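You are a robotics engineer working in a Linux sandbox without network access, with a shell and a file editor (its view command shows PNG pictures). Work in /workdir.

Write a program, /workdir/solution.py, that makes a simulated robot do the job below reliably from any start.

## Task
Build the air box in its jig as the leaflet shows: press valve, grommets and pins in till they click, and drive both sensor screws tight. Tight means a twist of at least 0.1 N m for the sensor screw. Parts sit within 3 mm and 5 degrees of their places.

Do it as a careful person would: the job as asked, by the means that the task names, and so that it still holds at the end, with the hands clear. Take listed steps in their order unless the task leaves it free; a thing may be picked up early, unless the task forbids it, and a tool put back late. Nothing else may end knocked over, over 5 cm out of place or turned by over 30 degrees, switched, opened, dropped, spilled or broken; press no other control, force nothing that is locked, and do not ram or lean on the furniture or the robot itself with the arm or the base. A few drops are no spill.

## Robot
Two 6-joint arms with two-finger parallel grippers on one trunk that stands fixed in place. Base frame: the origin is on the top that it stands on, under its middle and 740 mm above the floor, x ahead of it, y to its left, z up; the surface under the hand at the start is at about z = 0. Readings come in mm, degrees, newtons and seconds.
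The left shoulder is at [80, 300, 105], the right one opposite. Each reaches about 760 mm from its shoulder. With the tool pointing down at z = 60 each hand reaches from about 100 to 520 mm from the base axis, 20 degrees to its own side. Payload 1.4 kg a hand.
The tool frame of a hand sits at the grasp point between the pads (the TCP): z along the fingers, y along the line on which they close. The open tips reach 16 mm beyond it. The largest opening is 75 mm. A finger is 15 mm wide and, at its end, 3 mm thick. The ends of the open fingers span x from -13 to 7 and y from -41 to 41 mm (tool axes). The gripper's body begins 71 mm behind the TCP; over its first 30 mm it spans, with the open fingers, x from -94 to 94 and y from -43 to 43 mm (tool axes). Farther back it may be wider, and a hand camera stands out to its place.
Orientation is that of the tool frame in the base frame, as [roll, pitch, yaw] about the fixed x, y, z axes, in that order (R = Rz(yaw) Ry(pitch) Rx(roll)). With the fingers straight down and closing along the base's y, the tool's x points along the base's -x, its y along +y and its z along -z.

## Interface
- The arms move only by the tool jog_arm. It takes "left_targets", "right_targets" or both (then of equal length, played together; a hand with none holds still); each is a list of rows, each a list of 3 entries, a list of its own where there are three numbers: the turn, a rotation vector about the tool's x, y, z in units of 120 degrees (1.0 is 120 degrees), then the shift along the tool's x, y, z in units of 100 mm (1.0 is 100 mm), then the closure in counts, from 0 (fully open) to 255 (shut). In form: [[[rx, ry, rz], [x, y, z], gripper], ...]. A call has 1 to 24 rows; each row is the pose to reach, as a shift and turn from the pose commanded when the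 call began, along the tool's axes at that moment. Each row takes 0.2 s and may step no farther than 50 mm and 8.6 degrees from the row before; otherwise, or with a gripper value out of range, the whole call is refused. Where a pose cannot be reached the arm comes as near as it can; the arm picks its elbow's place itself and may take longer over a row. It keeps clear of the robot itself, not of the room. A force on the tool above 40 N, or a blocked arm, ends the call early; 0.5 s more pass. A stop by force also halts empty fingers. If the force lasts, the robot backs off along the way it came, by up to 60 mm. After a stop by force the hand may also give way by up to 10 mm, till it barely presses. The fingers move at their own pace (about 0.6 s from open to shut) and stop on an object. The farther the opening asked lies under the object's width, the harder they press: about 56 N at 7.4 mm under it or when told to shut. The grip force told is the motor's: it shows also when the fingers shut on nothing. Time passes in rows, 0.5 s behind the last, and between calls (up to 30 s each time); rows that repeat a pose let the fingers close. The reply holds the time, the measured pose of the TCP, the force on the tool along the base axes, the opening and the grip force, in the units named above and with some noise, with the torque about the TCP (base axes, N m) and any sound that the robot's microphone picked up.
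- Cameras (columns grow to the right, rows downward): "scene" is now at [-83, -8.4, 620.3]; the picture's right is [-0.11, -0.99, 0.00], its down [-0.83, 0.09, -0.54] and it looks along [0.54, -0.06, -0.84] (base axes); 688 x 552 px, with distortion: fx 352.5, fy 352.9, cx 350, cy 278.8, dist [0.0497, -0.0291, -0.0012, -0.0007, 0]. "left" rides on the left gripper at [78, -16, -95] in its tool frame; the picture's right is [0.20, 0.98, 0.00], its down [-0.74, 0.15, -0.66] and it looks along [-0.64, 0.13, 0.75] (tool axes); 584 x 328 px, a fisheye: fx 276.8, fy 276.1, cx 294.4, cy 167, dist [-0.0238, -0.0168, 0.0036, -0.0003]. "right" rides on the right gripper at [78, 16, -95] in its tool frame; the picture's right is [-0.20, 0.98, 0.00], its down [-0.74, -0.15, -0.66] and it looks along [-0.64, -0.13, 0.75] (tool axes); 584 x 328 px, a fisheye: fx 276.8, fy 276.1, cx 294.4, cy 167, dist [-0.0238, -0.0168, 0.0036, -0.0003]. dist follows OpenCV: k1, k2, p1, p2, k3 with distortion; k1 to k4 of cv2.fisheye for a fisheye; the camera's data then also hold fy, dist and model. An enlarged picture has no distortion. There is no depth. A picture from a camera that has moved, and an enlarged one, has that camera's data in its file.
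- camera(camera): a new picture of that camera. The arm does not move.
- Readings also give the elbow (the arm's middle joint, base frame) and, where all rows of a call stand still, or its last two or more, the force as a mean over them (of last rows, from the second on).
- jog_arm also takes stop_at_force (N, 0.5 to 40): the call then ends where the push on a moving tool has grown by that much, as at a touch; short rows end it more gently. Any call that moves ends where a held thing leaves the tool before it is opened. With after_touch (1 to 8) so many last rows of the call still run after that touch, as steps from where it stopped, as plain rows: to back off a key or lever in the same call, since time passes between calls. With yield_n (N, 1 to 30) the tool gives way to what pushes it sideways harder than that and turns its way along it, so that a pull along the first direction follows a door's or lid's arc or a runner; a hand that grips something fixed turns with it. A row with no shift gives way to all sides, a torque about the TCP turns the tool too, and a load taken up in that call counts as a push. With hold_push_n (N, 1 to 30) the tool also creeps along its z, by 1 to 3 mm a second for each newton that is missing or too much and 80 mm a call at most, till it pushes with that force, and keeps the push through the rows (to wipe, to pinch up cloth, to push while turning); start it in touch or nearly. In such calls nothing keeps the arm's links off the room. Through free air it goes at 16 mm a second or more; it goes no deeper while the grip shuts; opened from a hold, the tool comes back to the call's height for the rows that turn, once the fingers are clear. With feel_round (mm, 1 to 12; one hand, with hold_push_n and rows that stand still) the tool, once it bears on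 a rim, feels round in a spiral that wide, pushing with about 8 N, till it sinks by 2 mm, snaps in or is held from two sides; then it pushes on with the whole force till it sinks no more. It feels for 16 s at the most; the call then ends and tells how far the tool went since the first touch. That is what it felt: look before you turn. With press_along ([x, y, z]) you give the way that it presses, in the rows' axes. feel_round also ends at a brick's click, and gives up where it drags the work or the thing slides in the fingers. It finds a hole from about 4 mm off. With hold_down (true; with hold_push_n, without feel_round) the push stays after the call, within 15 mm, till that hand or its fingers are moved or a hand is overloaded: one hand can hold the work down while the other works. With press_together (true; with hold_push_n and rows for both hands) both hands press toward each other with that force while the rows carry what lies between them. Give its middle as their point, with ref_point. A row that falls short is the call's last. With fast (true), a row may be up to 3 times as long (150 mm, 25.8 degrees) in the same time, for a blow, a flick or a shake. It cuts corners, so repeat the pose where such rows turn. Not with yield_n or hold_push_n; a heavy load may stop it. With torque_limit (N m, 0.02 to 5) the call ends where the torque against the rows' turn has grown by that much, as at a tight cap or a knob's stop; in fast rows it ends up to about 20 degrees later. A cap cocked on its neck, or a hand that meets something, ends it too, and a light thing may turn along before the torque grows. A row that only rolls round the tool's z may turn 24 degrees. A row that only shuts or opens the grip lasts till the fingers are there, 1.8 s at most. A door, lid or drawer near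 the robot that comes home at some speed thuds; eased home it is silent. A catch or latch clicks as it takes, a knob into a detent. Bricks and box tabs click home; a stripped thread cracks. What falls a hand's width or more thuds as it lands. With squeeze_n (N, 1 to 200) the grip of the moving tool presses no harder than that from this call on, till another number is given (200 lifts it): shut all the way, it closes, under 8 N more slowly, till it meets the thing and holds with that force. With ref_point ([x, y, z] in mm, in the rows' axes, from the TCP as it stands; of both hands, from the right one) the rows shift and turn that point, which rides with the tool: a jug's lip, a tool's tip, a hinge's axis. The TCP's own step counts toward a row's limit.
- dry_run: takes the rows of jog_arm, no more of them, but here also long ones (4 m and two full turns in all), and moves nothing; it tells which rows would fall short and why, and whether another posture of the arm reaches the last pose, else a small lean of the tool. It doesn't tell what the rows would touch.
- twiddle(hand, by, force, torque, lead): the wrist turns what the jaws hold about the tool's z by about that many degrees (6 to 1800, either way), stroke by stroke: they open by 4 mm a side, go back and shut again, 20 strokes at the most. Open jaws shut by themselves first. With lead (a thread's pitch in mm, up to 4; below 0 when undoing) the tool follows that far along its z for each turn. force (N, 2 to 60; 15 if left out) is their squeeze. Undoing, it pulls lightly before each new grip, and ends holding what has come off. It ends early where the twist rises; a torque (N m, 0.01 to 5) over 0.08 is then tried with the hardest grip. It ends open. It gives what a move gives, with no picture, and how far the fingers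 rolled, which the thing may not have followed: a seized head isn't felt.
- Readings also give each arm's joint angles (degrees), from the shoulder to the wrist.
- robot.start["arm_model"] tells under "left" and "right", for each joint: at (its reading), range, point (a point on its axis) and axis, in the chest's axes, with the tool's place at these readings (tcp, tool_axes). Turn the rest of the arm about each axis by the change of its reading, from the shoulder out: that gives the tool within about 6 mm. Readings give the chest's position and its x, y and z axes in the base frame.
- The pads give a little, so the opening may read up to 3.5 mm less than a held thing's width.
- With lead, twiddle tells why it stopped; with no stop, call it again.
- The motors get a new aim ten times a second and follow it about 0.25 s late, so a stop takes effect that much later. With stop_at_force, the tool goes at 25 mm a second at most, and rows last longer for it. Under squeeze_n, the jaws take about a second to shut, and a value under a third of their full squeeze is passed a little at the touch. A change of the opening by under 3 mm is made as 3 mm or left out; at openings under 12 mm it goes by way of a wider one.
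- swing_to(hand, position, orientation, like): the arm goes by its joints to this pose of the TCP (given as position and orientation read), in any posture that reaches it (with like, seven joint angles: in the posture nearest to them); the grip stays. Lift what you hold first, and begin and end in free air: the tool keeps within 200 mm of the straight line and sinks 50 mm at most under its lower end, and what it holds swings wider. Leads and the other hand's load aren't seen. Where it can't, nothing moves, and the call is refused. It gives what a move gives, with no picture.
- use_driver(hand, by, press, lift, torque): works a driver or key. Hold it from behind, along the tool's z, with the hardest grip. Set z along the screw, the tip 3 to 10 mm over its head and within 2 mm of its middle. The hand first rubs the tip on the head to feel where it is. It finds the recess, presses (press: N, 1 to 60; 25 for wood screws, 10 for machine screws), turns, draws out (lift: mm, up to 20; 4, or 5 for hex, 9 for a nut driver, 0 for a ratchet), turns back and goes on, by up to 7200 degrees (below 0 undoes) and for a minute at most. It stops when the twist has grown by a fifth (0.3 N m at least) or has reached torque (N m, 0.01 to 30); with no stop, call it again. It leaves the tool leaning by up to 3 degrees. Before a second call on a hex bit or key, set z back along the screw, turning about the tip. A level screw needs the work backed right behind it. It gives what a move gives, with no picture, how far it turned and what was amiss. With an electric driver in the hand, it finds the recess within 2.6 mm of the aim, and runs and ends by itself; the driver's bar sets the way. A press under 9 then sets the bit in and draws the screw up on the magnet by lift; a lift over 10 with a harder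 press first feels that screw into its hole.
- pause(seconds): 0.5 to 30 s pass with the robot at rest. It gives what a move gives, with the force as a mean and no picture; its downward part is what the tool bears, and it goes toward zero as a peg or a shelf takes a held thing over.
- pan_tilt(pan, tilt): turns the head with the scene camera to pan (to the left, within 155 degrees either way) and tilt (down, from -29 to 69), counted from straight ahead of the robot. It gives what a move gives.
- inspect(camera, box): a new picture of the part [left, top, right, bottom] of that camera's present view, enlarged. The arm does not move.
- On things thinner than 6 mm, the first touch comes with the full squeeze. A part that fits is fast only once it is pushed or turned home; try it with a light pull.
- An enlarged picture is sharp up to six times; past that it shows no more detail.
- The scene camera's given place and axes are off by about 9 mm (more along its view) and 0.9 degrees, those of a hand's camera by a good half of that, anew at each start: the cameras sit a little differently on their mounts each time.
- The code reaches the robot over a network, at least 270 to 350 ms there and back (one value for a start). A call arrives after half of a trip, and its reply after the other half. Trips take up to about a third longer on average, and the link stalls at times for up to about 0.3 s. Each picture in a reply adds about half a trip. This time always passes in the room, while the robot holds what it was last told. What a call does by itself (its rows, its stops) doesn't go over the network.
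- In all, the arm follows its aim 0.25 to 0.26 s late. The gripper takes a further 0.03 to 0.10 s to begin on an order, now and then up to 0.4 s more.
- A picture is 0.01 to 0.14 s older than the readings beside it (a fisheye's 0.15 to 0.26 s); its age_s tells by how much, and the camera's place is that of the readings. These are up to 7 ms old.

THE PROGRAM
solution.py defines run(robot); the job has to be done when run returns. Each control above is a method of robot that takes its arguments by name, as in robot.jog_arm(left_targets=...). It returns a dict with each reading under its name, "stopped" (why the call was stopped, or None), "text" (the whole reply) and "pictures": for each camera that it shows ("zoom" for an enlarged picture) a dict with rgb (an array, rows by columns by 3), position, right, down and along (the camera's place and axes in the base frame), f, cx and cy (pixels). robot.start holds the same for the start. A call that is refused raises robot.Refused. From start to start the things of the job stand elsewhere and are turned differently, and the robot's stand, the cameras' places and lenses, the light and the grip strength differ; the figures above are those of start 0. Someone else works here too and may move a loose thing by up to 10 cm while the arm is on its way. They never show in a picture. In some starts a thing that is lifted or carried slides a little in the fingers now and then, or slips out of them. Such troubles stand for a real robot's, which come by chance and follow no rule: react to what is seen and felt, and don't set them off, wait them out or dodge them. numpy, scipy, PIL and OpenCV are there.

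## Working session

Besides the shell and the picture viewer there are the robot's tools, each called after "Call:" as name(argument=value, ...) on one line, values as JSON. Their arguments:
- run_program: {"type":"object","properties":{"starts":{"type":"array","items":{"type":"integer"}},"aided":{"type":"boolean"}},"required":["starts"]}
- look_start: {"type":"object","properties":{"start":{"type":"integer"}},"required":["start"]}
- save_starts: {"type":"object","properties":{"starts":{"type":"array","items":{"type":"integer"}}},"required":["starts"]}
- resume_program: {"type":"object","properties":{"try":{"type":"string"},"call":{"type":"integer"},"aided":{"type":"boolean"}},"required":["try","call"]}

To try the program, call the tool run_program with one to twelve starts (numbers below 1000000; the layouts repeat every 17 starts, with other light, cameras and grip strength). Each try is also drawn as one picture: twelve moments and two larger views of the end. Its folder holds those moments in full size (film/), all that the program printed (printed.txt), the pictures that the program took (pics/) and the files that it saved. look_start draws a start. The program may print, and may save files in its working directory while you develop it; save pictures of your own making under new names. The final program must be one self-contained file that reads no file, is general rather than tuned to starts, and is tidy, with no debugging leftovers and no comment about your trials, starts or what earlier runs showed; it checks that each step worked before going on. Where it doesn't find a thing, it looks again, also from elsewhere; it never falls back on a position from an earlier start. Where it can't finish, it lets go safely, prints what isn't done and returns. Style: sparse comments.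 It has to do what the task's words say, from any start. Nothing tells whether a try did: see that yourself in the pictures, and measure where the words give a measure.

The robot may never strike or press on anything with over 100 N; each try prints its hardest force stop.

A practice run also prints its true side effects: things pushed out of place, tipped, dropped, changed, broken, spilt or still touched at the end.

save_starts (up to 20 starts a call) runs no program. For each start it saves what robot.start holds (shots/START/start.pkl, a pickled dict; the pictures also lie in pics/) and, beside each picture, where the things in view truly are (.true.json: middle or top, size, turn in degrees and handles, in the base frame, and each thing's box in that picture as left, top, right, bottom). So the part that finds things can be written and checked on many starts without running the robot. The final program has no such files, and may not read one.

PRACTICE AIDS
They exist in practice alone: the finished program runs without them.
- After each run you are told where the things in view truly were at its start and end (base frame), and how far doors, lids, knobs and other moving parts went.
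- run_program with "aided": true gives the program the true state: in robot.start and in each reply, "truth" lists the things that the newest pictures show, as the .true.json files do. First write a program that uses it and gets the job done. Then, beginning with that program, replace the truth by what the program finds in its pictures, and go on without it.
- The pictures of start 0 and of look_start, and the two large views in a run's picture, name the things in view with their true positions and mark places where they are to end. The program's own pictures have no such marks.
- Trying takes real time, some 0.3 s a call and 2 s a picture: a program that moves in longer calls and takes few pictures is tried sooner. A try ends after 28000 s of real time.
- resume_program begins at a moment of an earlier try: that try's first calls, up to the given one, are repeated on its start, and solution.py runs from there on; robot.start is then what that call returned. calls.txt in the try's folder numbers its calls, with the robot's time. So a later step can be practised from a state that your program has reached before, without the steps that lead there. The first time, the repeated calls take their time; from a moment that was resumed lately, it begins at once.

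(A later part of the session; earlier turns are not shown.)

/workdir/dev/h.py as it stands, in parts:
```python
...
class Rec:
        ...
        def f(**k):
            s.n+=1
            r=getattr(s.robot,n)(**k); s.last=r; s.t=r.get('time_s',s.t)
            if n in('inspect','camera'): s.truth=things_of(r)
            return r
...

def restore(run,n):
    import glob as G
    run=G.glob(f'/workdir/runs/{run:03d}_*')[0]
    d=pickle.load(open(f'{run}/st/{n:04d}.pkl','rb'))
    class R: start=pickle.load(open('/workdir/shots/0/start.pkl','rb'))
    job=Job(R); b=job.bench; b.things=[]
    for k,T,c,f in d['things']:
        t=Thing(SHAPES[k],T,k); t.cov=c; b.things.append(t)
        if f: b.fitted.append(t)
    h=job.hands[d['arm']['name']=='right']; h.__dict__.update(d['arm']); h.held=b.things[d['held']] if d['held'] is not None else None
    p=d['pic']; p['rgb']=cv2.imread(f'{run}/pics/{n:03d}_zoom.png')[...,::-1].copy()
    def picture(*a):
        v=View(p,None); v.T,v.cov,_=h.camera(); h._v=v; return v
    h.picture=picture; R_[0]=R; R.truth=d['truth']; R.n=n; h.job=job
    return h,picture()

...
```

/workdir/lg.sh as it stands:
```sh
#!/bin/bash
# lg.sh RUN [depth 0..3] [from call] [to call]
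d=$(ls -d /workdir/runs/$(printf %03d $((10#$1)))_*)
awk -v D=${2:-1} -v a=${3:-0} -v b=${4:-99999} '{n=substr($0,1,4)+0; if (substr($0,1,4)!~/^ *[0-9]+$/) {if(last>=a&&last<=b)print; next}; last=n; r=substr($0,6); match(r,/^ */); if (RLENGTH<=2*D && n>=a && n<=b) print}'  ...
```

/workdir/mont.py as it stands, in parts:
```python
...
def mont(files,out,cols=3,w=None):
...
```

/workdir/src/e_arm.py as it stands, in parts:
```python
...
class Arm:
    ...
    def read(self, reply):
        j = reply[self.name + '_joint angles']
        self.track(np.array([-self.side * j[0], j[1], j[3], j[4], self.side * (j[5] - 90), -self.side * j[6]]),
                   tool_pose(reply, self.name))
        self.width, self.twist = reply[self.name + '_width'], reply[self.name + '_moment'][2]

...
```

```bash
cd /workdir; sed -i 's#^d=.*#d=$(ls -d /workdir/runs/*_start$1 | tail -1); [ -d /workdir/runs/$1 ] \&\& d=/workdir/runs/$1#; s/lg.sh RUN/lg.sh START/' lg.sh; grep -h STEP runs/032_start106/log.txt; ./lg.sh 102 2
```

```text
   0 STEP 0 find the parts robot 0s real 0s cpu 0s mem 109
  91 STEP 1 fit the housing robot 132s real 184s cpu 50s mem 463
 203 STEP 2 fit the valve robot 329s real 379s cpu 80s mem 523
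 885 STEP 3 fit the grommet robot 1441s real 1775s cpu 201s mem 533
 937 STEP 4 fit the grommet robot 1529s real 1878s cpu 206s mem 533
1088 STEP 5 fit the grommet robot 1771s real 2161s cpu 229s mem 533
1131 STEP 6 fit the filter robot 1857s real 2262s cpu 235s mem 533
   0 STEP 0 find the parts robot 0s real 0s cpu 0s mem 109
   0   recover
  56   survey 
  56   calibrate right
  75     see screw  [0.1 0.1 -0.0 0.0 -0.0 0.9] sup 0.62 TRUE-est [-0.5 -1.1 -0.5] tilt 78/78
  79     see screw  [0.9 -1.2 -0.0 0.1 -0.0 -1.7] sup 0.59 TRUE-est [-0.5 0.4 -0.5] tilt 78/78
  79 STEP 1 fit the housing robot 141s real 174s cpu 48s mem 516
  79   pick right valve k 34 at [319.5 -25.1 21.0] tilt 0
  82     see valve  [-0.0 -0.1 -0.0 0.2 0.1 -0.0] sup 0.79 TRUE-est [-0.5 -0.7 0.0] tilt 0/0
  82     way_in lean 5 aside 0.00 spare 12.00
  86     shut 20.00
  88     grip [-3.1 -0.0 1.0 -0.1 0.0 0.0] sup 0.83 w 20.00 TRUE-est [-0.5 -2.5 1.4] tilt 0/1
  88   set_down [136.0 -540.0 7.2] tilt 0
  92     grip [1.2 0.1 -1.4 -0.0 2.1 -0.0] sup 0.77 w 20.00 TRUE-est [-0.1 -0.0 -0.8] tilt 0/2
  98     see valve  [-0.6 0.7 -0.0 -0.0 -0.3 -0.0] sup 0.78 TRUE-est [-0.4 -0.7 -0.1] tilt 0/0
  98   pick right pin k 52 at [279.6 29.9 20.0] tilt 90
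 102     see pin  [-0.1 -0.0 -0.0 -0.2 0.2 0.4] sup 0.88 TRUE-est [-0.5 -0.8 0.0] tilt 90/90
 102     way_in lean 5 aside 0.00 spare 12.00
 106     shut 14.80
 108     grip [-0.0 0.1 -0.6 0.0 0.9 0.3] sup 0.76 w 14.80 TRUE-est [0.9 -1.0 0.2] tilt 89/88
 108   set_down [206.9 -578.9 8.0] tilt 90
 112     grip [-0.1 -0.0 0.0 -0.0 -0.8 -0.6] sup 0.87 w 14.80 TRUE-est [-0.2 -0.8 -0.5] tilt 92/91
 117     see pin  [-0.7 -0.0 0.0 0.1 0.1 -0.2] sup 0.91 TRUE-est [-0.3 -1.0 -0.0] tilt 90/90
 120   calibrate left
 136   pick left housing k 3 at [482.4 195.4 34.0] tilt 0
 140     see housing  [-0.4 -0.6 -0.0 0.2 -0.2 0.0] sup 0.83 TRUE-est [0.1 0.4 1.0] tilt 0/0 dyaw 0
 140     way_in lean 15 aside 0.00 spare 16.00
 144     shut 3.70
 146     grip [-0.6 -0.1 -0.3 0.2 -0.2 -0.1] sup 0.82 w 3.70 TRUE-est [-1.0 0.7 1.0] tilt 2/2 dyaw 0
 146   insert housing tilt 0
 150     grip [0.1 -0.3 0.3 0.3 0.0 0.0] sup 0.79 w 3.70 TRUE-est [-2.3 -0.1 0.4] tilt 2/2 dyaw -0
 157     grip [-0.1 -0.1 0.1 0.1 -0.1 -0.1] sup 0.82 w 3.70 TRUE-est [-0.5 -0.4 1.1] tilt 1/1 dyaw 0
 163     grip [0.0 -0.0 0.0 0.0 0.0 0.0] sup 0.81 w 3.70 TRUE-est [-0.7 0.4 -0.1] tilt 1/1 dyaw -0
 165     enter True [-0.2 0.4 -0.4 0.1 0.1 -0.1] 
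 166     press 0 False [-0.3 0.4 -0.4 0.0 0.2 -0.1] 
 171     gauge housing [0.8 -0.8 -0.8 0.2 -0.0 0.1] sup 0.84 TRUE-est [-0.8 0.3 0.6] tilt 0/0 dyaw -0
 171 STEP 2 fit the valve robot 341s real 353s cpu 66s mem 516
 175   pick right valve k 34 at [135.4 -539.3 9.1] tilt 0
 179     see valve  [1.1 0.2 -0.0 -0.1 0.2 -0.0] sup 0.86 TRUE-est [-1.5 -0.9 -0.1] tilt 0/0
 179     way_in lean 5 aside 0.00 spare 12.00
 183     shut 19.60
 185     grip [-2.1 0.2 -0.4 -0.4 1.2 0.0] sup 0.83 w 19.60 TRUE-est [-1.5 -0.4 0.2] tilt 1/1
 185   insert valve tilt 0
 189     grip [-1.6 -0.5 1.7 0.0 -2.9 0.0] sup 0.80 w 20.70 TRUE-est [-2.8 1.0 1.8] tilt 1/3
 193     grip [0.1 -0.0 -0.0 -0.2 0.3 0.0] sup 0.81 w 20.70 TRUE-est [-0.5 -0.7 2.0] tilt 2/1
 195     grip [-0.2 -0.0 0.2 -0.0 -0.4 0.0] sup 0.80 w 20.70 TRUE-est [-1.7 0.2 1.8] tilt 2/1
 196     enter False [0.4 -1.2 5.4 0.7 0.2 1.3] 
 198     grip [0.2 0.0 -0.1 0.0 0.7 -0.0] sup 0.83 w 20.70 TRUE-est [-1.4 0.6 1.6] tilt 1/1
 201     grip [0.0 0.0 -0.0 0.0 -0.1 -0.0] sup 0.82 w 20.70 TRUE-est [-1.6 0.8 1.9] tilt 1/0
 202     enter False [0.2 0.4 5.2 -0.8 1.2 -0.1] 
 204     grip [0.0 0.0 -0.0 -0.1 0.1 0.0] sup 0.83 w 20.70 TRUE-est [-0.8 0.2 1.6] tilt 1/0
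 209     grip [-0.0 -0.0 0.0 0.1 -0.0 -0.0] sup 0.81 w 20.70 TRUE-est [-1.4 -0.2 2.1] tilt 1/0
 210     enter False [0.0 0.1 5.6 -0.6 0.7 0.7] 
 212     grip [-0.0 -0.0 -0.0 0.1 -0.2 -0.0] sup 0.80 w 20.70 TRUE-est [-1.2 0.3 1.3] tilt 1/0
 216     grip [0.0 -0.0 -0.0 0.1 0.2 -0.0] sup 0.81 w 20.70 TRUE-est [-0.8 -0.0 1.5] tilt 1/1
 217     enter False [0.7 0.3 5.6 -0.2 1.0 -3.3] 
 219     grip [-0.0 0.0 0.0 -0.1 -0.0 0.0] sup 0.85 w 20.70 TRUE-est [-1.4 0.2 1.8] tilt 1/0
 224     grip [0.1 0.0 -0.0 0.0 0.1 -0.0] sup 0.84 w 20.70 TRUE-est [-1.2 -0.1 2.2] tilt 1/0
 225     enter False [0.2 0.6 6.0 -0.8 0.1 -1.5] 
 227     grip [-0.1 -0.0 0.1 0.0 -0.2 0.0] sup 0.81 w 20.70 TRUE-est [-1.8 0.4 1.5] tilt 1/0
 231     grip [0.0 -0.0 -0.0 0.0 0.1 0.0] sup 0.81 w 20.70 TRUE-est [-2.0 0.5 1.6] tilt 1/1
 234     grip [0.0 0.0 0.0 -0.0 0.0 0.0] sup 0.82 w 20.70 TRUE-est [-1.7 -0.2 2.2] tilt 1/1
 235     enter False [0.7 -0.1 4.7 -0.4 1.1 -0.5] 
 237     grip [-0.0 0.0 0.0 -0.1 -0.1 0.0] sup 0.84 w 20.70 TRUE-est [-1.9 0.6 1.8] tilt 1/0
 240     grip [0.1 0.0 -0.1 0.1 0.1 -0.0] sup 0.81 w 20.70 TRUE-est [-0.8 -0.9 1.9] tilt 1/1
 242     grip [-0.1 -0.0 0.1 -0.0 -0.2 0.0] sup 0.79 w 20.70 TRUE-est [-1.7 -0.5 2.0] tilt 1/1
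 243     enter False [0.3 -0.7 5.4 0.3 0.2 1.0] 
 245     grip [0.0 0.0 -0.0 -0.0 0.1 -0.0] sup 0.82 w 20.70 TRUE-est [-2.3 1.2 1.7] tilt 1/0
 252     grip [0.1 0.0 -0.1 0.1 0.2 -0.0] sup 0.84 w 20.70 TRUE-est [-1.5 0.5 1.5] tilt 1/1
 253     enter False [0.7 0.1 5.6 -0.2 0.4 -0.3] 
 255     grip [-0.2 -0.0 0.2 -0.0 -0.2 0.0] sup 0.83 w 20.70 TRUE-est [-1.8 0.4 1.7] tilt 2/0
 258     grip [0.1 0.0 -0.1 0.0 0.1 -0.0] sup 0.82 w 20.70 TRUE-est [-1.3 -0.3 1.5] tilt 1/1
 262     grip [-0.0 -0.0 0.0 -0.0 -0.1 0.0] sup 0.80 w 20.70 TRUE-est [-1.9 -0.0 1.4] tilt 1/1
 263     enter False [0.1 -0.1 5.5 0.1 0.2 0.9] 
 265     grip [0.0 -0.0 -0.0 -0.0 0.1 0.0] sup 0.81 w 20.70 TRUE-est [-1.4 0.6 1.6] tilt 1/0
 268     grip [0.1 0.0 -0.1 -0.0 0.1 -0.0] sup 0.82 w 20.70 TRUE-est [-1.2 1.0 1.8] tilt 1/1
 273     grip [-0.1 -0.0 0.1 0.0 -0.0 0.0] sup 0.82 w 20.70 TRUE-est [-1.6 0.6 1.6] tilt 1/1
 274     enter False [-0.4 -0.5 5.8 0.3 -0.1 2.3] 
 275 !! Setback: the valve does not go in
 275    at persist fit insert
 275   recover
 277     grip [-0.1 -0.0 0.1 -0.0 -0.2 0.0] sup 0.81 w 20.70 TRUE-est [-1.0 0.7 1.9] tilt 1/0
 277   set_down [152.0 28.0 7.2] tilt 0
 281     grip [0.3 0.1 -0.5 0.0 0.3 -0.0] sup 0.81 w 20.70 TRUE-est [-0.8 -1.1 1.0] tilt 1/1
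 303   survey 
 303   pick right valve k 34 at [151.3 23.5 9.0] tilt 0
 308     see valve the valve is not where it was [0.0 0.0 0.0 0.0 0.0 0.0] sup 0.02 TRUE-est [-2.3 -52.5 -0.0] tilt 0/0
 308   pick -> the valve is not where it was w 34.80
 308 !! Setback: the valve is not where it was
 308    at persist fit fetch pick see_part
 308   recover
 334   survey 
 334   pick right valve k 29 at [149.5 -28.3 9.0] tilt 0
 339     see valve  [0.9 0.1 -0.0 -0.0 -0.1 0.0] sup 0.87 TRUE-est [-1.4 -0.8 0.0] tilt 0/0
 339     way_in lean 30 aside 0.00 spare 12.00
 346     shut 20.00
 348     grip [-2.6 -0.3 1.8 0.2 0.3 -0.1] sup 0.73 w 20.00 TRUE-est [-1.7 -2.5 1.6] tilt 1/1
 348   insert valve tilt 0
 352     grip [-5.0 0.3 -0.7 -0.3 -42.3 0.0] sup 1.00 w 20.70 TRUE-est [-7.0 -0.4 -1.7] tilt 1/42
 355     grip [5.2 -0.3 0.2 -0.0 40.1 0.2] sup 0.79 w 20.70 TRUE-est [-1.2 -1.7 1.6] tilt 42/40
 359     grip [0.0 0.0 0.0 0.0 0.0 0.0] sup 0.00 w 20.70 TRUE-est [-2.4 0.5 1.5] tilt 2/1
 360     enter False [-0.2 -0.1 6.6 0.3 -0.7 -0.3] 
 362     grip [0.0 0.0 0.0 0.0 0.0 0.0] sup 0.00 w 20.70 TRUE-est [-1.8 -0.4 1.3] tilt 2/0
 365     grip [0.0 0.0 0.0 0.0 0.0 0.0] sup 0.00 w 20.70 TRUE-est [-1.5 0.1 0.7] tilt 2/1
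 366     enter False [1.0 0.1 6.4 0.3 0.2 -2.0] 
 368     grip [0.0 0.0 0.0 0.0 0.0 0.0] sup 0.00 w 20.70 TRUE-est [-2.7 0.2 1.3] tilt 2/0
 373     grip [0.0 0.0 0.0 0.0 0.0 0.0] sup 0.00 w 20.70 TRUE-est [-2.0 0.2 1.1] tilt 2/0
 374     enter False [-0.1 0.4 6.2 -0.6 0.4 0.0] 
 376     grip [0.0 0.0 0.0 0.0 0.0 0.0] sup 0.00 w 20.70 TRUE-est [-1.6 -1.0 1.1] tilt 3/1
 379     grip [0.0 0.0 0.0 0.0 0.0 0.0] sup 0.00 w 20.70 TRUE-est [-1.8 -0.6 0.2] tilt 2/1
 382     grip [0.0 0.0 0.0 0.0 0.0 0.0] sup 0.00 w 20.70 TRUE-est [-1.5 0.0 1.3] tilt 2/1
 383     enter False [0.5 0.1 6.1 0.2 -0.3 -0.0] 
 385     grip [0.0 0.0 0.0 0.0 0.0 0.0] sup 0.00 w 20.70 TRUE-est [-1.7 0.2 1.0] tilt 2/0
 391     grip [0.0 0.0 0.0 0.0 0.0 0.0] sup 0.00 w 20.70 TRUE-est [-2.0 -0.4 1.0] tilt 2/0
 392     enter False [0.8 0.4 6.9 -0.5 -0.1 -1.8] 
 394     grip [0.0 0.0 0.0 0.0 0.0 0.0] sup 0.00 w 20.70 TRUE-est [-2.0 -0.3 0.2] tilt 2/0
 400     grip [0.0 0.0 0.0 0.0 0.0 0.0] sup 0.00 w 20.70 TRUE-est [-1.6 -0.4 1.4] tilt 3/1
 401     enter False [1.2 0.4 6.9 -0.3 0.7 0.1] 
 403     grip [0.0 0.0 0.0 0.0 0.0 0.0] sup 0.00 w 20.70 TRUE-est [-1.3 -0.2 0.3] tilt 2/0
 407     grip [0.0 0.0 0.0 0.0 0.0 0.0] sup 0.00 w 20.70 TRUE-est [-1.8 -0.6 0.9] tilt 2/0
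 408     enter False [0.1 0.7 7.0 -0.8 0.1 -0.4] 
 410     grip [0.0 0.0 0.0 0.0 0.0 0.0] sup 0.00 w 20.70 TRUE-est [-2.2 -0.4 0.8] tilt 2/0
 413     grip [0.0 0.0 0.0 0.0 0.0 0.0] sup 0.00 w 20.70 TRUE-est [-2.1 0.0 0.9] tilt 2/1
 414     enter False [0.9 0.0 6.7 0.2 -0.7 -0.5] 
 416     grip [0.0 0.0 0.0 0.0 0.0 0.0] sup 0.00 w 20.70 TRUE-est [-1.1 -1.3 1.0] tilt 2/0
 419     grip [0.0 0.0 0.0 0.0 0.0 0.0] sup 0.00 w 20.70 TRUE-est [-1.9 -0.6 0.6] tilt 2/0
 420     enter False [0.5 0.6 6.5 -0.4 0.6 -0.1] 
 422     grip [0.0 0.0 0.0 0.0 0.0 0.0] sup 0.00 w 20.70 TRUE-est [-1.3 -0.8 0.8] tilt 2/0
 425     grip [0.0 0.0 0.0 0.0 0.0 0.0] sup 0.00 w 20.70 TRUE-est [-1.7 0.2 0.9] tilt 2/1
 426     enter False [0.4 0.5 7.4 0.4 -0.2 -0.6] 
 427 !! Setback: the valve does not go in
 427    at persist fit insert
 427   recover
 429     grip [0.0 0.0 -0.1 0.1 0.9 -0.0] sup 0.60 w 20.70 TRUE-est [-2.0 -0.5 1.4] tilt 2/1
 429   set_down [152.0 28.0 7.2] tilt 0
 433     grip [0.0 -0.1 0.3 0.0 1.0 0.0] sup 0.76 w 20.70 TRUE-est [-2.1 -1.8 0.5] tilt 1/1
 455   survey 
 455   pick right valve k 29 at [151.5 23.0 9.0] tilt 0
 460     see valve  [-0.0 0.7 -0.1 0.1 -0.1 -0.0] sup 0.86 TRUE-est [-0.5 -0.7 0.1] tilt 0/0
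 460     way_in lean 30 aside 0.00 spare 12.00
 464     shut 20.00
 466     grip [-2.3 -0.4 1.3 0.2 0.8 -0.1] sup 0.73 w 20.00 TRUE-est [-0.2 -2.7 0.9] tilt 0/1
 466   insert valve tilt 0
 470     grip [-3.2 0.4 -5.4 -0.2 -60.8 -0.0] sup 0.69 w 20.70 TRUE-est [-1.9 -0.2 -4.5] tilt 1/61
 470 !! Setback: no room for the hand at the valve
 470    at persist fit insert hover tool_for
 470 GAVE UP fit the valve
```

```bash
cd /workdir; cat mont.py | head -20; d=runs/032_start102/ov; python mont.py 3 520 $d/0185* $d/0189* $d/0195* $d/0348* $d/0352* $d/0359*
```

```text
import sys
from PIL import Image, ImageDraw
def mont(files,out,cols=3,w=None):
    ims=[Image.open(f).convert('RGB') if isinstance(f,str) else Image.fromarray(f) for f in files]
    if w: ims=[i.resize((w,int(i.size[1]*w/i.size[0])),Image.LANCZOS) for i in ims]
    cw=max(i.size[0] for i in ims)
    rows=[ims[k:k+cols] for k in range(0,len(ims),cols)]
    H=sum(max(i.size[1] for i in r) for r in rows)
    W=Image.new('RGB',(cw*min(cols,len(ims)),H)); y=0;n=0
    for r in rows:
        for j,i in enumerate(r):
            W.paste(i,(cw*j,y))
            if isinstance(files[n],str): ImageDraw.Draw(W).text((cw*j+2,y+2),files[n].split('/')[-1][:-4],fill=(255,255,0))
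            n+=1
        y+=max(i.size[1] for i in r)
    W.save(out)
if __name__=='__main__':
    mont(sys.argv[3:],'pics/m.png',int(sys.argv[1]),int(sys.argv[2]) or None)
```

View /workdir/pics/m.png

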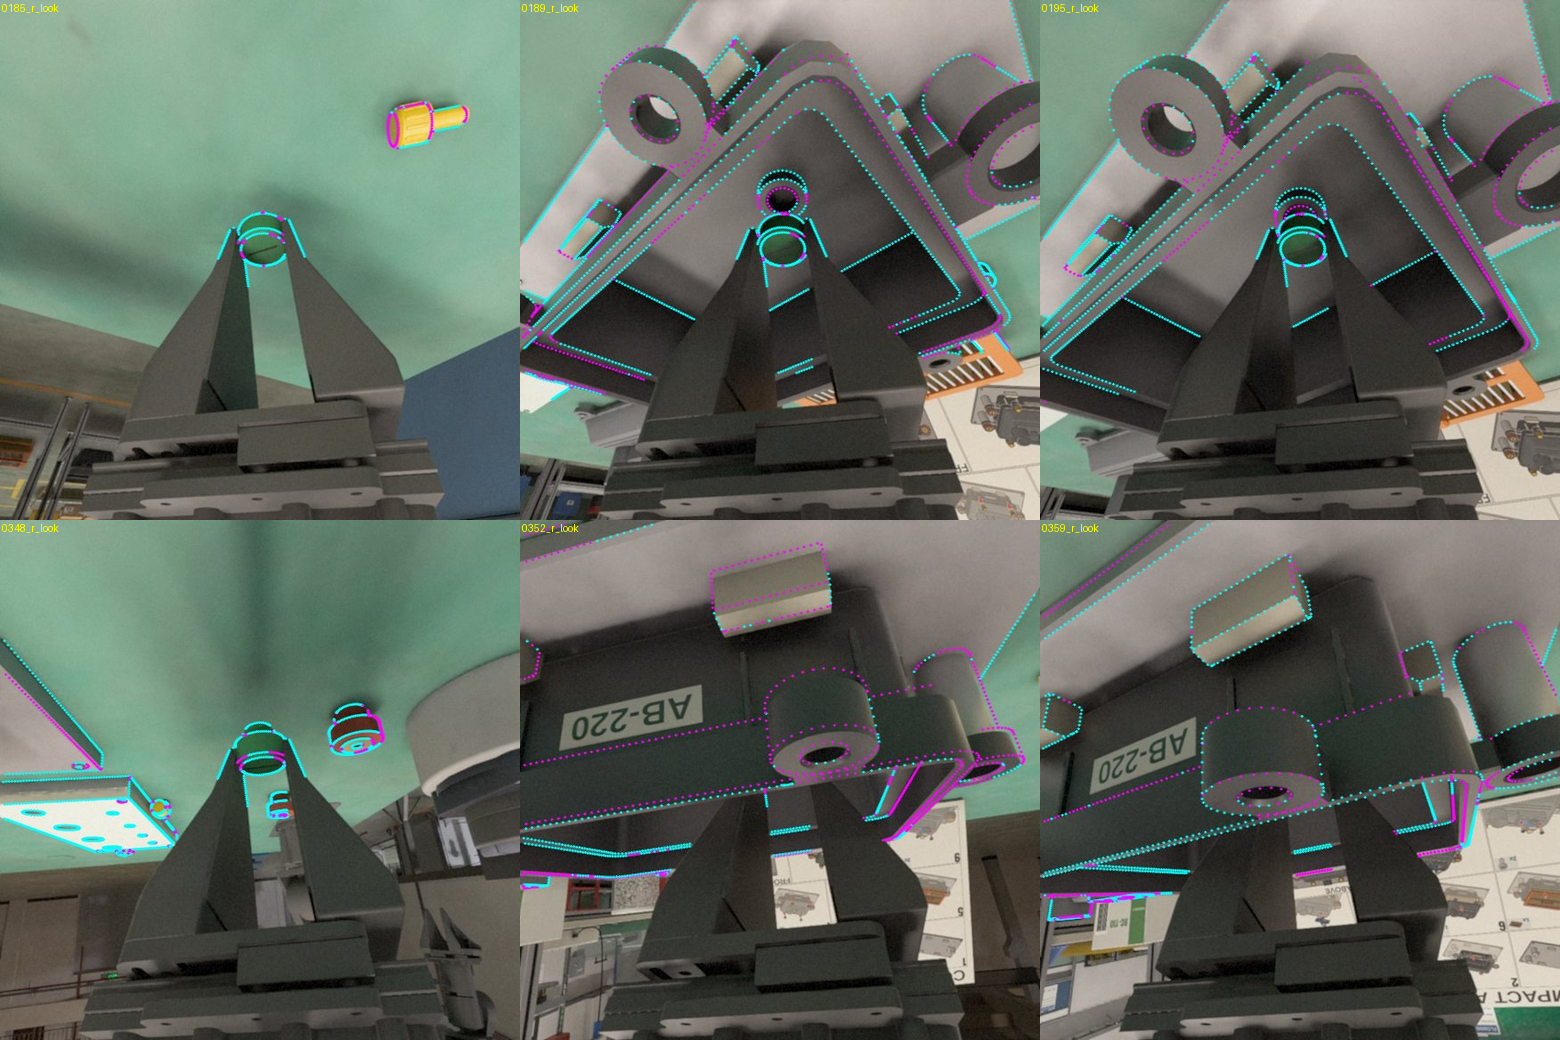

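```bash
cd /workdir; ./lg.sh 105 3 | head -40; echo ...; ./lg.sh 106 1; ./lg.sh 109 1
```

```text
   0 STEP 0 find the parts robot 0s real 0s cpu 0s mem 110
   0   recover
  38   survey 
  38   calibrate right
  42       eye 0.87 [-0.6 -3.3 -1.1 -0.0 0.1 -0.0]
  42       locate r [-43.1 -753.9 230.7 87.3 70.1 -2.0]
  46       eye 1.00 [-0.8 -3.5 -1.1 -0.0 0.2 -0.1]
  46       locate r [505.3 -276.7 215.3 -8.1 149.8 66.4] sta0.92 cov0.77
  51       eye 0.87 [-1.0 -3.6 -1.3 -0.1 0.3 -0.2]
  51       locate r [47.0 -657.2 175.8 97.0 -29.6 -41.5]
  54       eye 0.97 [-1.1 -3.7 -1.4 -0.1 0.4 -0.2]
  54       locate r [81.4 -648.2 199.4 89.3 -39.5 -26.5]
  57       eye 0.91 [-1.2 -3.7 -1.5 -0.1 0.5 -0.2]
  57       locate r [190.4 -703.7 223.8 77.9 -61.0 -7.9]
  60       eye 1.00 [-1.4 -3.8 -1.6 -0.1 0.6 -0.2]
  60       locate r [65.3 -584.9 157.9 107.7 -47.3 -21.0]
  63       eye 1.00 [-1.4 -3.7 -1.7 -0.1 0.6 -0.2]
  63       locate r [147.9 -613.5 146.9 118.3 -40.5 12.6]
  66       eye 0.95 [-1.5 -3.6 -1.8 -0.1 0.7 -0.2]
  66       locate r [239.1 -708.7 219.6 112.6 -108.5 5.2]
  69       eye 1.00 [-1.5 -3.6 -1.8 -0.1 0.7 -0.2]
  69       locate r [147.7 -656.2 337.9 96.0 -121.3 -9.8]
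  69 !! Setback: the right hand does not find itself in its pictures
  69    at persist take_stock watch best_hand use calibrate
  69   recover
  87   survey 
  87   recover
 102   survey 
 102   calibrate right
 106       eye 0.98 [-0.7 -3.3 -0.9 0.0 0.2 -0.1]
 106       locate r [71.1 -571.0 324.5 85.5 -17.1 -1.3]
 109       eye 0.98 [-0.8 -3.4 -1.2 -0.0 0.3 -0.1]
 109       locate r [210.9 -605.6 283.3 92.7 -80.3 5.6]
 112       eye 0.98 [-0.9 -3.3 -1.3 0.1 0.3 -0.2]
 112       locate r [129.0 -494.7 309.4 108.1 -40.7 11.9]
 115       eye 0.92 [-1.0 -3.4 -1.4 0.1 0.4 -0.2]
 115       locate r [233.7 -647.5 224.2 109.7 -17.8 31.2]
 118       eye 0.94 [-1.1 -3.4 -1.5 0.1 0.4 -0.2]
 118       locate r [256.2 -640.2 161.1 109.8 2.6 40.3]
 121       eye 0.91 [-1.2 -3.4 -1.6 0.1 0.5 -0.2]
...
   0 STEP 0 find the parts robot 0s real 0s cpu 0s mem 109
   0   recover
  54   survey  MISSING screw
  54   calibrate right
  72   sweep right 381 ['screw']
  91 STEP 1 fit the housing robot 132s real 184s cpu 50s mem 463
  91   pick right grommet k 34 at [323.8 -297.2 23.2] tilt 0
 101   set_down [180.0 -16.0 11.0] tilt 0
 110   pick right screw k 48 at [331.9 -198.7 33.0] tilt 79
 113   pick -> the screw is not where it was w 20.60
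 113 !! Setback: the screw is not where it was
 113   recover
 156   survey  MISSING screw
 156   pick right housing k 13 at [481.2 -4.3 34.9] tilt 0
 170   insert housing tilt 0
 203 STEP 2 fit the valve robot 329s real 379s cpu 80s mem 523
 203   pick right valve k 34 at [361.9 -138.1 9.1] tilt 0
 213   insert valve tilt 0
 332 !! Setback: the valve does not go in
 332   recover
 334   set_down [136.0 -44.0 7.2] tilt 0
 383   survey  MISSING screw
 383   pick right valve k 34 at [136.0 -44.0 9.1] tilt 0
 397   insert valve tilt 0
 475 !! Setback: the valve does not go in
 475   recover
 477   set_down [176.0 -64.0 7.2] tilt 0
 527   survey  MISSING screw
 527   pick right valve k 34 at [176.0 -64.0 9.1] tilt 0
 539   insert valve tilt 0
 720 !! Setback: the valve does not go in
 720   recover
 722   set_down [136.0 -44.0 7.2] tilt 0
 771   survey  MISSING screw
 771   pick right valve k 34 at [136.0 -44.0 9.1] tilt 0
 783   insert valve tilt 0
 885 STEP 3 fit the grommet robot 1441s real 1775s cpu 201s mem 533
 885   pick right grommet k 34 at [181.0 -15.6 11.3] tilt 0
 897   insert grommet tilt 0
 923   push_down right grommet 28
 937 STEP 4 fit the grommet robot 1529s real 1878s cpu 206s mem 533
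 937   pick right grommet k 43 at [105.5 -1.4 11.3] tilt 0
 946   insert grommet tilt 0
 974   push_down right grommet 28
 989   push_down right grommet 36
1006   push_down right grommet 44
1024 !! Setback: the grommet is not home
1024   recover
1062   survey 
1062   pick right grommet k 34 at [373.0 -423.7 67.7] tilt 0
1072   insert grommet tilt 0
1088 STEP 5 fit the grommet robot 1771s real 2161s cpu 229s mem 533
1088   pick right grommet k 24 at [374.8 -36.8 13.3] tilt 66
1098   insert grommet tilt 0
1131 STEP 6 fit the filter robot 1857s real 2262s cpu 235s mem 533
1131   pick right filter k 6 at [520.4 -331.5 29.2] tilt 0
1144   insert filter tilt 1
1180   push_down right filter 9.33
1193   push_down right filter 12.00
1206   push_down right filter 14.67
1219 !! Setback: the filter is not home
1219   recover
1258   survey  MISSING screw
1258   pick right filter k 7 at [334.5 -302.8 65.2] tilt 1
1270   insert filter tilt 1
1291   push_down right filter 9.33
1304   push_down right filter 12.00
1317   push_down right filter 14.67
1331 !! Setback: the filter is not home
1331   recover
1369   survey  MISSING screw
1369   pick right filter k 7 at [334.2 -300.5 65.8] tilt 1
1379   insert filter tilt 0
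1410   push_down right filter 9.33
1422   push_down right filter 12.00
1435   push_down right filter 14.67
1448 !! Setback: the filter is not home
1448   recover
1486   survey  MISSING screw
1486   pick right filter k 7 at [334.3 -300.5 65.6] tilt 1
1496   insert filter tilt 0
1518   push_down right filter 9.33
1530   push_down right filter 12.00
1542   push_down right filter 14.67
1555 !! Setback: the filter is not home
1555 GAVE UP fit the filter
   0 STEP 0 find the parts robot 0s real 0s cpu 0s mem 110
   0   recover
  43   survey 
  43   calibrate right
  63 !! Setback: the screw is not where it was
  63   recover
  92   survey 
  92   recover
 107   survey 
 115 !! Setback: the screw is not where it was
 115   recover
 156   survey  MISSING screw
 156   recover
 193   survey  MISSING screw
 198   sweep right 357 ['screw']
 217 STEP 1 fit the housing robot 276s real 360s cpu 92s mem 531
 217   pick right sensor k 57 at [133.6 -25.6 10.9] tilt 62
 227   set_down [253.5 -589.7 23.7] tilt 0
 236   pick right pin k 16 at [319.7 -113.8 20.0] tilt 90
 246   set_down [160.0 -521.5 8.0] tilt 90
 255   pick right pin k 53 at [298.8 -41.8 20.0] tilt 90
 267   set_down [134.5 -580.0 8.0] tilt 90
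 276   pick right screw k 50 at [305.2 -151.0 16.6] tilt 78
 287   set_down [116.6 -536.6 5.5] tilt 78
 299   calibrate left
 315   pick left housing k 43 at [451.6 247.8 34.7] tilt 0
 323   insert housing tilt 0
 361 STEP 2 fit the valve robot 599s real 649s cpu 124s mem 531
 361   pick left valve k 30 at [577.5 119.0 9.1] tilt 0
 371   insert valve tilt 0
 398 !! Setback: no room for the hand at the valve
 398   recover
 400   set_down [148.0 32.0 7.2] tilt 0
 426   survey 
 426   pick left valve k 33 at [148.0 32.0 9.1] tilt 0
 437   insert valve tilt 0
 531 !! Setback: the valve does not go in
 531   recover
 533   set_down [188.0 36.0 7.2] tilt 0
 560   survey 
 560   pick left valve k 33 at [188.0 36.0 9.1] tilt 0
 573   insert valve tilt 0
 650 !! Setback: the valve does not go in
 650   recover
 652   set_down [108.0 -128.0 7.2] tilt 0
 689   survey 
 689   pick left valve k 33 at [108.0 -128.0 9.1] tilt 0
 701   insert valve tilt 0
 799 !! Setback: the valve does not go in
 799 GAVE UP fit the valve
```

```bash
cd /workdir; ./lg.sh 106 2 213 240; echo; ./lg.sh 106 2 885 1025 | grep -v "grip \["; ./lg.sh 106 2 1131 1219; ./lg.sh 109 2 437 470
```

```text
 213     grip [-2.4 0.0 1.7 0.2 -1.6 -0.0] sup 0.71 w 19.90 TRUE-est [-0.5 -2.9 1.8] tilt 1/1
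 213   insert valve tilt 0
 216     grip [1.8 0.0 -2.3 -0.3 1.4 0.0] sup 0.77 w 21.00 TRUE-est [0.3 -0.9 0.1] tilt 2/1
 223     grip [0.2 0.0 -0.2 -0.0 0.1 0.0] sup 0.67 w 21.00 TRUE-est [-0.0 0.6 0.1] tilt 2/2
 229     grip [-0.7 -0.1 1.1 0.0 -0.3 -0.0] sup 0.65 w 21.00 TRUE-est [-0.6 -0.4 0.6] tilt 2/2
 235     grip [-0.0 0.0 0.0 -0.1 0.1 0.0] sup 0.67 w 21.00 TRUE-est [-1.3 0.6 0.0] tilt 1/1

 885     gauge valve [0.0 -0.0 0.5 0.1 -0.1 -0.0] sup 0.74 TRUE-est [-0.2 -0.1 -0.1] tilt 1/0
 885 STEP 3 fit the grommet robot 1441s real 1775s cpu 201s mem 533
 885   pick right grommet k 34 at [181.0 -15.6 11.3] tilt 0
 889     see grommet  [-0.3 0.5 0.2 0.3 -0.2 -0.1] sup 0.96 TRUE-est [0.3 0.1 -0.5] tilt 0/1
 889     way_in lean 6 aside 0.00 spare 12.00
 895     shut 27.60
 897   insert grommet tilt 0
 912     enter True [0.6 0.3 1.4 0.3 -0.4 -0.5] heard: snap
 918     press 30 False [0.6 0.8 0.1 0.1 -0.3 0.1] 
 919     TEXT ['heard: snap'] 
 923     gauge grommet [-0.1 0.1 0.4 0.2 -0.1 -0.0] sup 0.97 TRUE-est [-0.5 0.5 -0.3] tilt 0/0
 923   push_down right grommet 28
 933     press 28 False [-0.3 1.3 -0.2 -0.0 0.5 0.1] 
 937     gauge grommet [-0.0 0.1 0.3 -0.1 0.2 0.0] sup 0.97 TRUE-est [-0.6 0.4 -0.0] tilt 0/0
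 937 STEP 4 fit the grommet robot 1529s real 1878s cpu 206s mem 533
 937   pick right grommet k 43 at [105.5 -1.4 11.3] tilt 0
 940     see grommet  [-1.1 -1.4 0.2 -0.3 0.3 -0.3] sup 1.00 TRUE-est [0.6 1.8 -0.5] tilt 0/0
 940     way_in lean 40 aside 0.00 spare 12.00
 944     shut 28.00
 946   insert grommet tilt 0
 963     enter True [0.6 0.1 2.0 0.9 -0.6 -0.3] 
 969     press 30 False [0.7 0.3 1.4 0.4 0.0 -0.2] 
 974     gauge grommet [-0.1 -0.1 2.9 0.7 -0.2 0.0] sup 0.95 TRUE-est [-0.8 -0.6 -0.5] tilt 0/1
 974   push_down right grommet 28
 984     TEXT ['heard: snap'] 
 985     press 28 True [0.1 0.7 -0.9 0.3 0.0 -0.1] heard: snap
 989     gauge grommet [-0.3 0.6 2.6 -1.4 -0.0 -0.0] sup 0.94 TRUE-est [-0.5 -0.2 -2.2] tilt 0/1
 989   push_down right grommet 36
1002     press 36 False [-1.2 0.3 -2.6 0.1 0.6 -0.0] 
1006     gauge grommet [0.1 -0.1 0.9 0.3 0.2 0.0] sup 0.97 TRUE-est [-0.9 0.7 -0.6] tilt 0/0
1006   push_down right grommet 44
1020     press 44 False [-0.9 -0.0 -0.9 0.2 0.2 -0.1] 
1024     gauge grommet [-0.0 -0.1 0.9 0.3 -0.0 0.0] sup 0.96 TRUE-est [-1.0 0.7 -0.7] tilt 0/0
1024 !! Setback: the grommet is not home
1024    at persist fit secure
1024   recover
1131     gauge grommet [-0.2 -0.0 -0.6 0.7 -0.9 0.0] sup 0.97 TRUE-est [-1.3 -1.0 0.0] tilt 0/1
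1131 STEP 6 fit the filter robot 1857s real 2262s cpu 235s mem 533
1131   pick right filter k 6 at [520.4 -331.5 29.2] tilt 0
1135     see filter  [1.1 1.0 -0.9 -0.2 0.2 -0.1] sup 0.87 TRUE-est [-0.6 -1.5 0.7] tilt 0/0 dyaw 0
1135     way_in lean 8 aside 0.00 spare 16.00
1142     shut 11.50
1144     grip [1.2 0.3 0.4 -0.2 0.1 0.2] sup 0.88 w 11.50 TRUE-est [-1.5 -0.7 0.7] tilt 0/0 dyaw -180
1144   insert filter tilt 1
1148     grip [0.0 -0.0 -0.1 0.1 -0.0 -0.1] sup 0.87 w 11.50 TRUE-est [0.2 -0.6 0.6] tilt 1/1 dyaw -180
1155     grip [0.0 -0.1 -0.0 0.1 0.0 0.0] sup 0.89 w 11.50 TRUE-est [0.2 -0.3 0.6] tilt 1/1 dyaw -180
1161     grip [-0.0 -0.0 -0.0 0.0 -0.0 -0.0] sup 0.88 w 11.50 TRUE-est [-0.5 -0.9 -0.2] tilt 1/1 dyaw 180
1167     grip [0.0 -0.0 0.0 0.0 0.0 0.0] sup 0.88 w 11.50 TRUE-est [-0.5 -2.9 0.4] tilt 1/1 dyaw 180
1174     enter True [-1.0 0.6 2.5 0.2 -0.0 -0.0] heard: snap
1175     press 0 False [-1.2 0.7 2.5 0.2 -0.0 -0.0] 
1180     gauge filter [-0.7 0.0 2.5 0.3 -0.6 0.2] sup 0.82 TRUE-est [-0.4 -1.4 0.2] tilt 0/0 dyaw -180
1180   push_down right filter 9.33
1189     press 9.33 False [0.6 0.1 1.6 0.2 -0.1 0.1] 
1193     gauge filter [-0.7 0.0 2.5 0.3 -0.6 0.2] sup 0.81 TRUE-est [-0.4 -1.2 0.2] tilt 0/0 dyaw -180
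1193   push_down right filter 12.00
1202     press 12.00 False [-0.4 -0.2 1.8 -0.0 -0.1 0.2] 
1206     gauge filter [-0.4 -1.7 1.6 0.6 -1.0 0.4] sup 0.83 TRUE-est [-0.6 0.9 1.1] tilt 0/1 dyaw 180
1206   push_down right filter 14.67
1215     press 14.67 False [-0.3 0.2 2.7 0.1 -0.1 -0.0] 
1219     gauge filter [-0.5 -1.5 2.0 0.6 -1.0 0.4] sup 0.82 TRUE-est [-0.5 1.8 0.8] tilt 0/1 dyaw 180
1219 !! Setback: the filter is not home
1219    at persist fit secure
1219   recover
 437     grip [-0.4 0.1 1.6 -0.3 0.2 0.0] sup 0.79 w 19.40 TRUE-est [-0.8 1.4 1.5] tilt 2/0
 437   insert valve tilt 0
 441     grip [-0.3 -0.0 0.2 0.2 -0.9 -0.0] sup 0.77 w 19.40 TRUE-est [0.6 2.2 2.4] tilt 1/1
 443     grip [0.9 0.1 -1.1 -0.6 0.5 0.1] sup 0.83 w 20.40 TRUE-est [-2.2 -0.8 0.3] tilt 2/1
 446     grip [-0.3 0.1 0.4 -0.1 -0.4 0.0] sup 0.85 w 20.40 TRUE-est [-2.5 -0.2 0.3] tilt 1/1
 450     grip [0.1 -0.0 -0.1 0.0 0.3 -0.0] sup 0.84 w 20.40 TRUE-est [-2.2 0.3 0.4] tilt 2/1
 453     enter False [-0.2 -0.1 6.1 0.7 -0.8 -1.0] 
 455     grip [0.3 -0.1 -0.4 0.2 -0.0 -0.0] sup 0.82 w 20.40 TRUE-est [-1.1 0.5 -0.3] tilt 1/0
 460     grip [0.1 0.0 -0.0 0.1 0.4 -0.0] sup 0.76 w 20.40 TRUE-est [-0.6 -0.3 0.6] tilt 1/1
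 461     enter False [0.1 0.0 6.6 0.3 0.8 -7.6] 
 463     grip [0.0 -0.0 -0.0 -0.0 -0.0 0.0] sup 0.84 w 20.40 TRUE-est [-0.6 0.1 0.5] tilt 1/1
 467     grip [-0.2 0.0 0.1 0.1 -0.5 -0.0] sup 0.80 w 20.40 TRUE-est [-0.9 0.3 0.6] tilt 1/1
 468     enter False [0.3 -0.4 7.4 -0.9 0.1 -4.9] 
 470     grip [-0.1 0.0 0.1 -0.2 0.2 0.0] sup 0.80 w 20.40 TRUE-est [-1.3 1.0 -0.0] tilt 1/1
```

```bash
cd /workdir; d=runs/032_start106/ov; e=runs/032_start109/ov; ls $e | head -8; python mont.py 3 520 $d/0113* $(ls $d/*gauge* | awk -F/ '$4>"0960" && $4<"0976"' | head -1) $(ls $d/*gauge* | awk -F/ '$4>"1170"' | head -1) $e/0063* $e/0115* runs/032_start105/pics/046_zoom.png
```

```text
0063_r_see.jpg
0112_r_see.jpg
0115_r_see.jpg
0198_r_see.jpg
0201_r_look.jpg
0221_r_see.jpg
0227_r_look.jpg
0231_r_look.jpgTraceback (most recent call last):
  File "/workdir/mont.py", line 18, in <module>
    mont(sys.argv[3:],'pics/m.png',int(sys.argv[1]),int(sys.argv[2]) or None)
    ~~~~^^^^^^^^^^^^^^^^^^^^^^^^^^^^^^^^^^^^^^^^^^^^^^^^^^^^^^^^^^^^^^^^^^^^^
  File "/workdir/mont.py", line 4, in mont
    ims=[Image.open(f).convert('RGB') if isinstance(f,str) else Image.fromarray(f) for f in files]
         ~~~~~~~~~~^^^
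    fp = builtins.open(filename, "rb")
FileNotFoundError: [Errno 2] No such file or directory: 'runs/032_start105/pics/046_zoom.png'
```

View /workdir/pics/m.png

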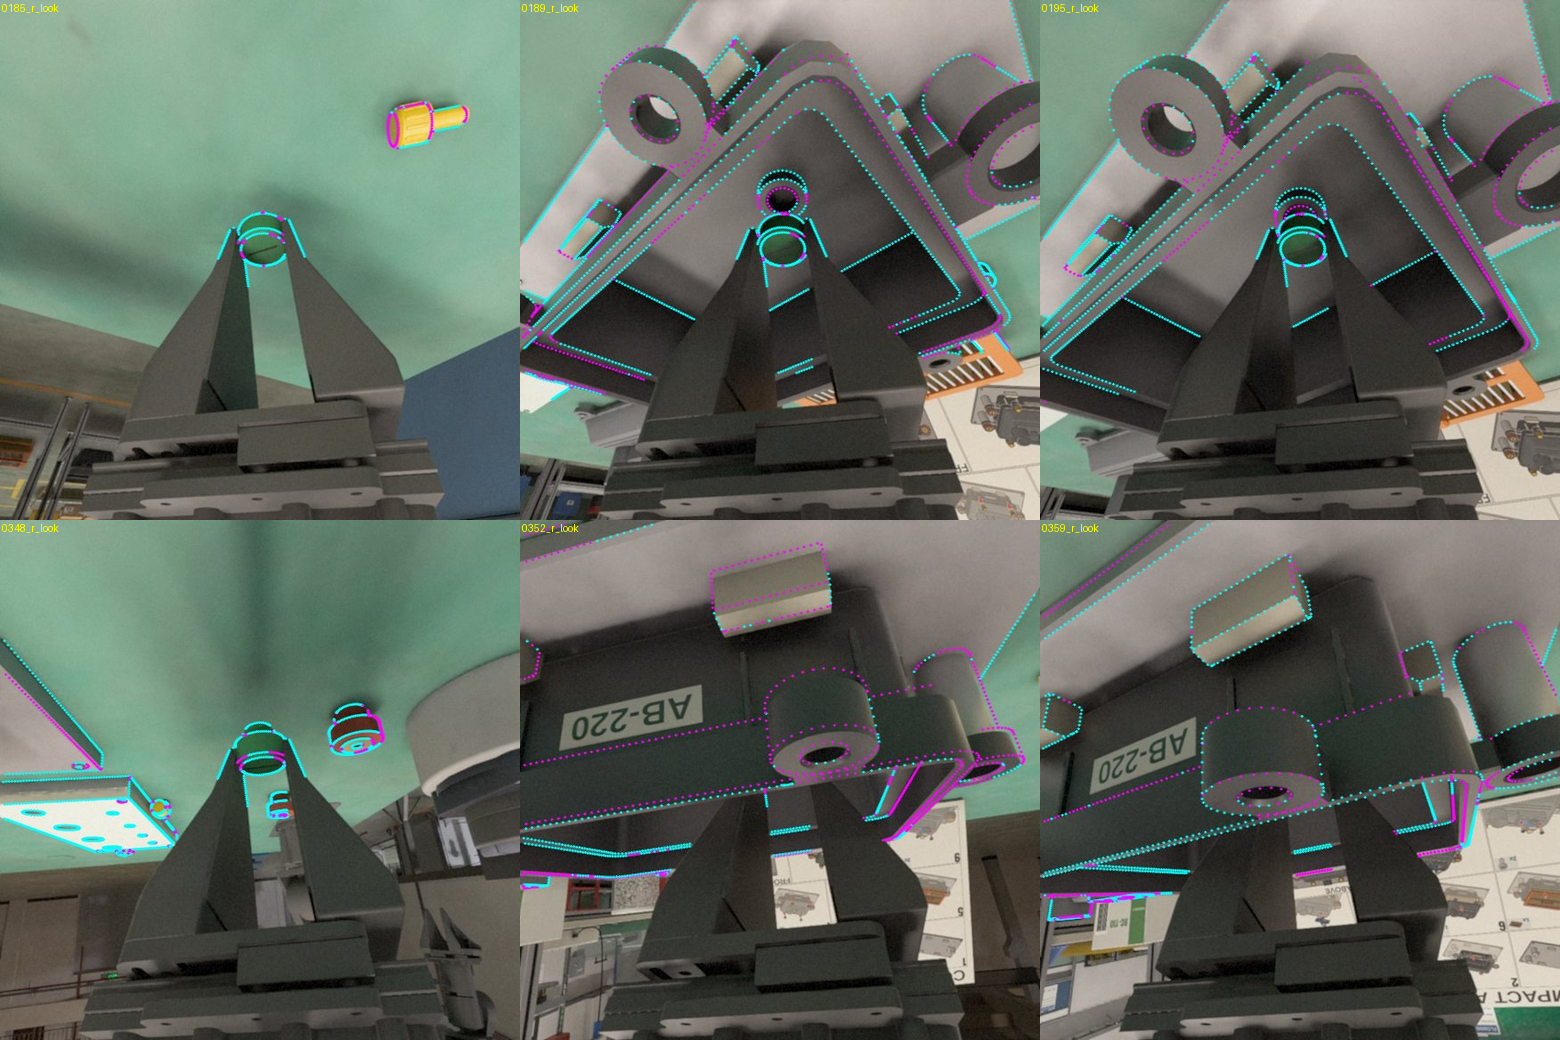

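```bash
cd /workdir; ls runs/032_start105/pics | wc -l; ls runs/032_start105/pics | grep png | tr '\n' ' ' | cut -c1-600; echo; grep -c inspect runs/032_start105/calls.txt; sed -n 40,48p runs/032_start105/calls.txt;  ls runs/032_start106/pics | grep png | wc -l; ls runs/032_start106/pics | grep png | tail -3
```

```text
318
000_left.png 000_right.png 000_scene.png 012_zoom.png 013_zoom.png 014_zoom.png 016_zoom.png 017_zoom.png 018_zoom.png 019_zoom.png 020_zoom.png 021_zoom.png 023_zoom.png 024_zoom.png 026_zoom.png 027_zoom.png 028_zoom.png 029_zoom.png 030_zoom.png 031_zoom.png 032_zoom.png 033_zoom.png 035_zoom.png 037_zoom.png 038_zoom.png 039_zoom.png 041_zoom.png 042_zoom.png 043_zoom.png 044_zoom.png 045_zoom.png 047_zoom.png 048_zoom.png 053_zoom.png 059_zoom.png 067_zoom.png 071_zoom.png 074_zoom.png 078_zoom.png 081_zoom.png 085_zoom.png 088_zoom.png 093_zoom.png 094_zoom.png 095_zoom.png 096_zoom.png 

156
40 72.6 s dry_run
41 77.1 s jog_arm
42 77.4 s inspect
43 78.3 s dry_run
44 83.9 s jog_arm
45 88.4 s jog_arm
46 88.7 s inspect
47 89.6 s dry_run
48 95.3 s jog_arm
584
985_zoom.png
988_zoom.png
999_zoom.png
```

```bash
cd /workdir; python - <<'E'
import re
s=open('dev/h.py').read()
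s=s.replace("""def restore(run,n):
    import glob as G
    run=G.glob(f'/workdir/runs/{run:03d}_*')[0]
""","""import glob as G
def rundir(run): return f'/workdir/runs/{run}' if isinstance(run,str) else sorted(G.glob(f'/workdir/runs/*_start{run}'))[-1]
def picfile(run,n):
    run=rundir(run); calls=[int(l.split()[0]) for l in open(run+'/calls.txt') if 'inspect' in l]
    files=sorted(G.glob(run+'/pics/*_zoom.png'),key=lambda f:int(os.path.basename(f).split('_')[0]))
    return files[calls.index(n)-len(calls)]
def restore(run,n):
    file=picfile(run,n); run=rundir(run)
""").replace("cv2.imread(f'{run}/pics/{n:03d}_zoom.png')","cv2.imread(file)")
open('dev/h.py','w').write(s)
E
cat > ov.sh <<'E'
#!/bin/bash
# ov.sh START:CALL ... -> montage of overlays (raw picture if there is none)
cd /workdir; f=()
for a in "$@"; do r=${a%%:*}; n=${a##*:}; d=$(ls -d runs/*_start$r 2>/dev/null| tail -1); [ -d runs/$r ] && d=runs/$r
 g=$(ls $d/ov/$(printf %04d $n)_* 2>/dev/null | head -1); [ -z "$g" ] && g=$(cd dev; python -c "import h; print(h.picfile('$(basename $d)',$n))"); f+=($g); done
python mont.py ${COLS:-3} ${W:-500} "${f[@]}"
E
chmod +x ov.sh; ./ov.sh 106:113 106:974 106:1180 109:63 109:115 105:54
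```

```text
(no output)
```

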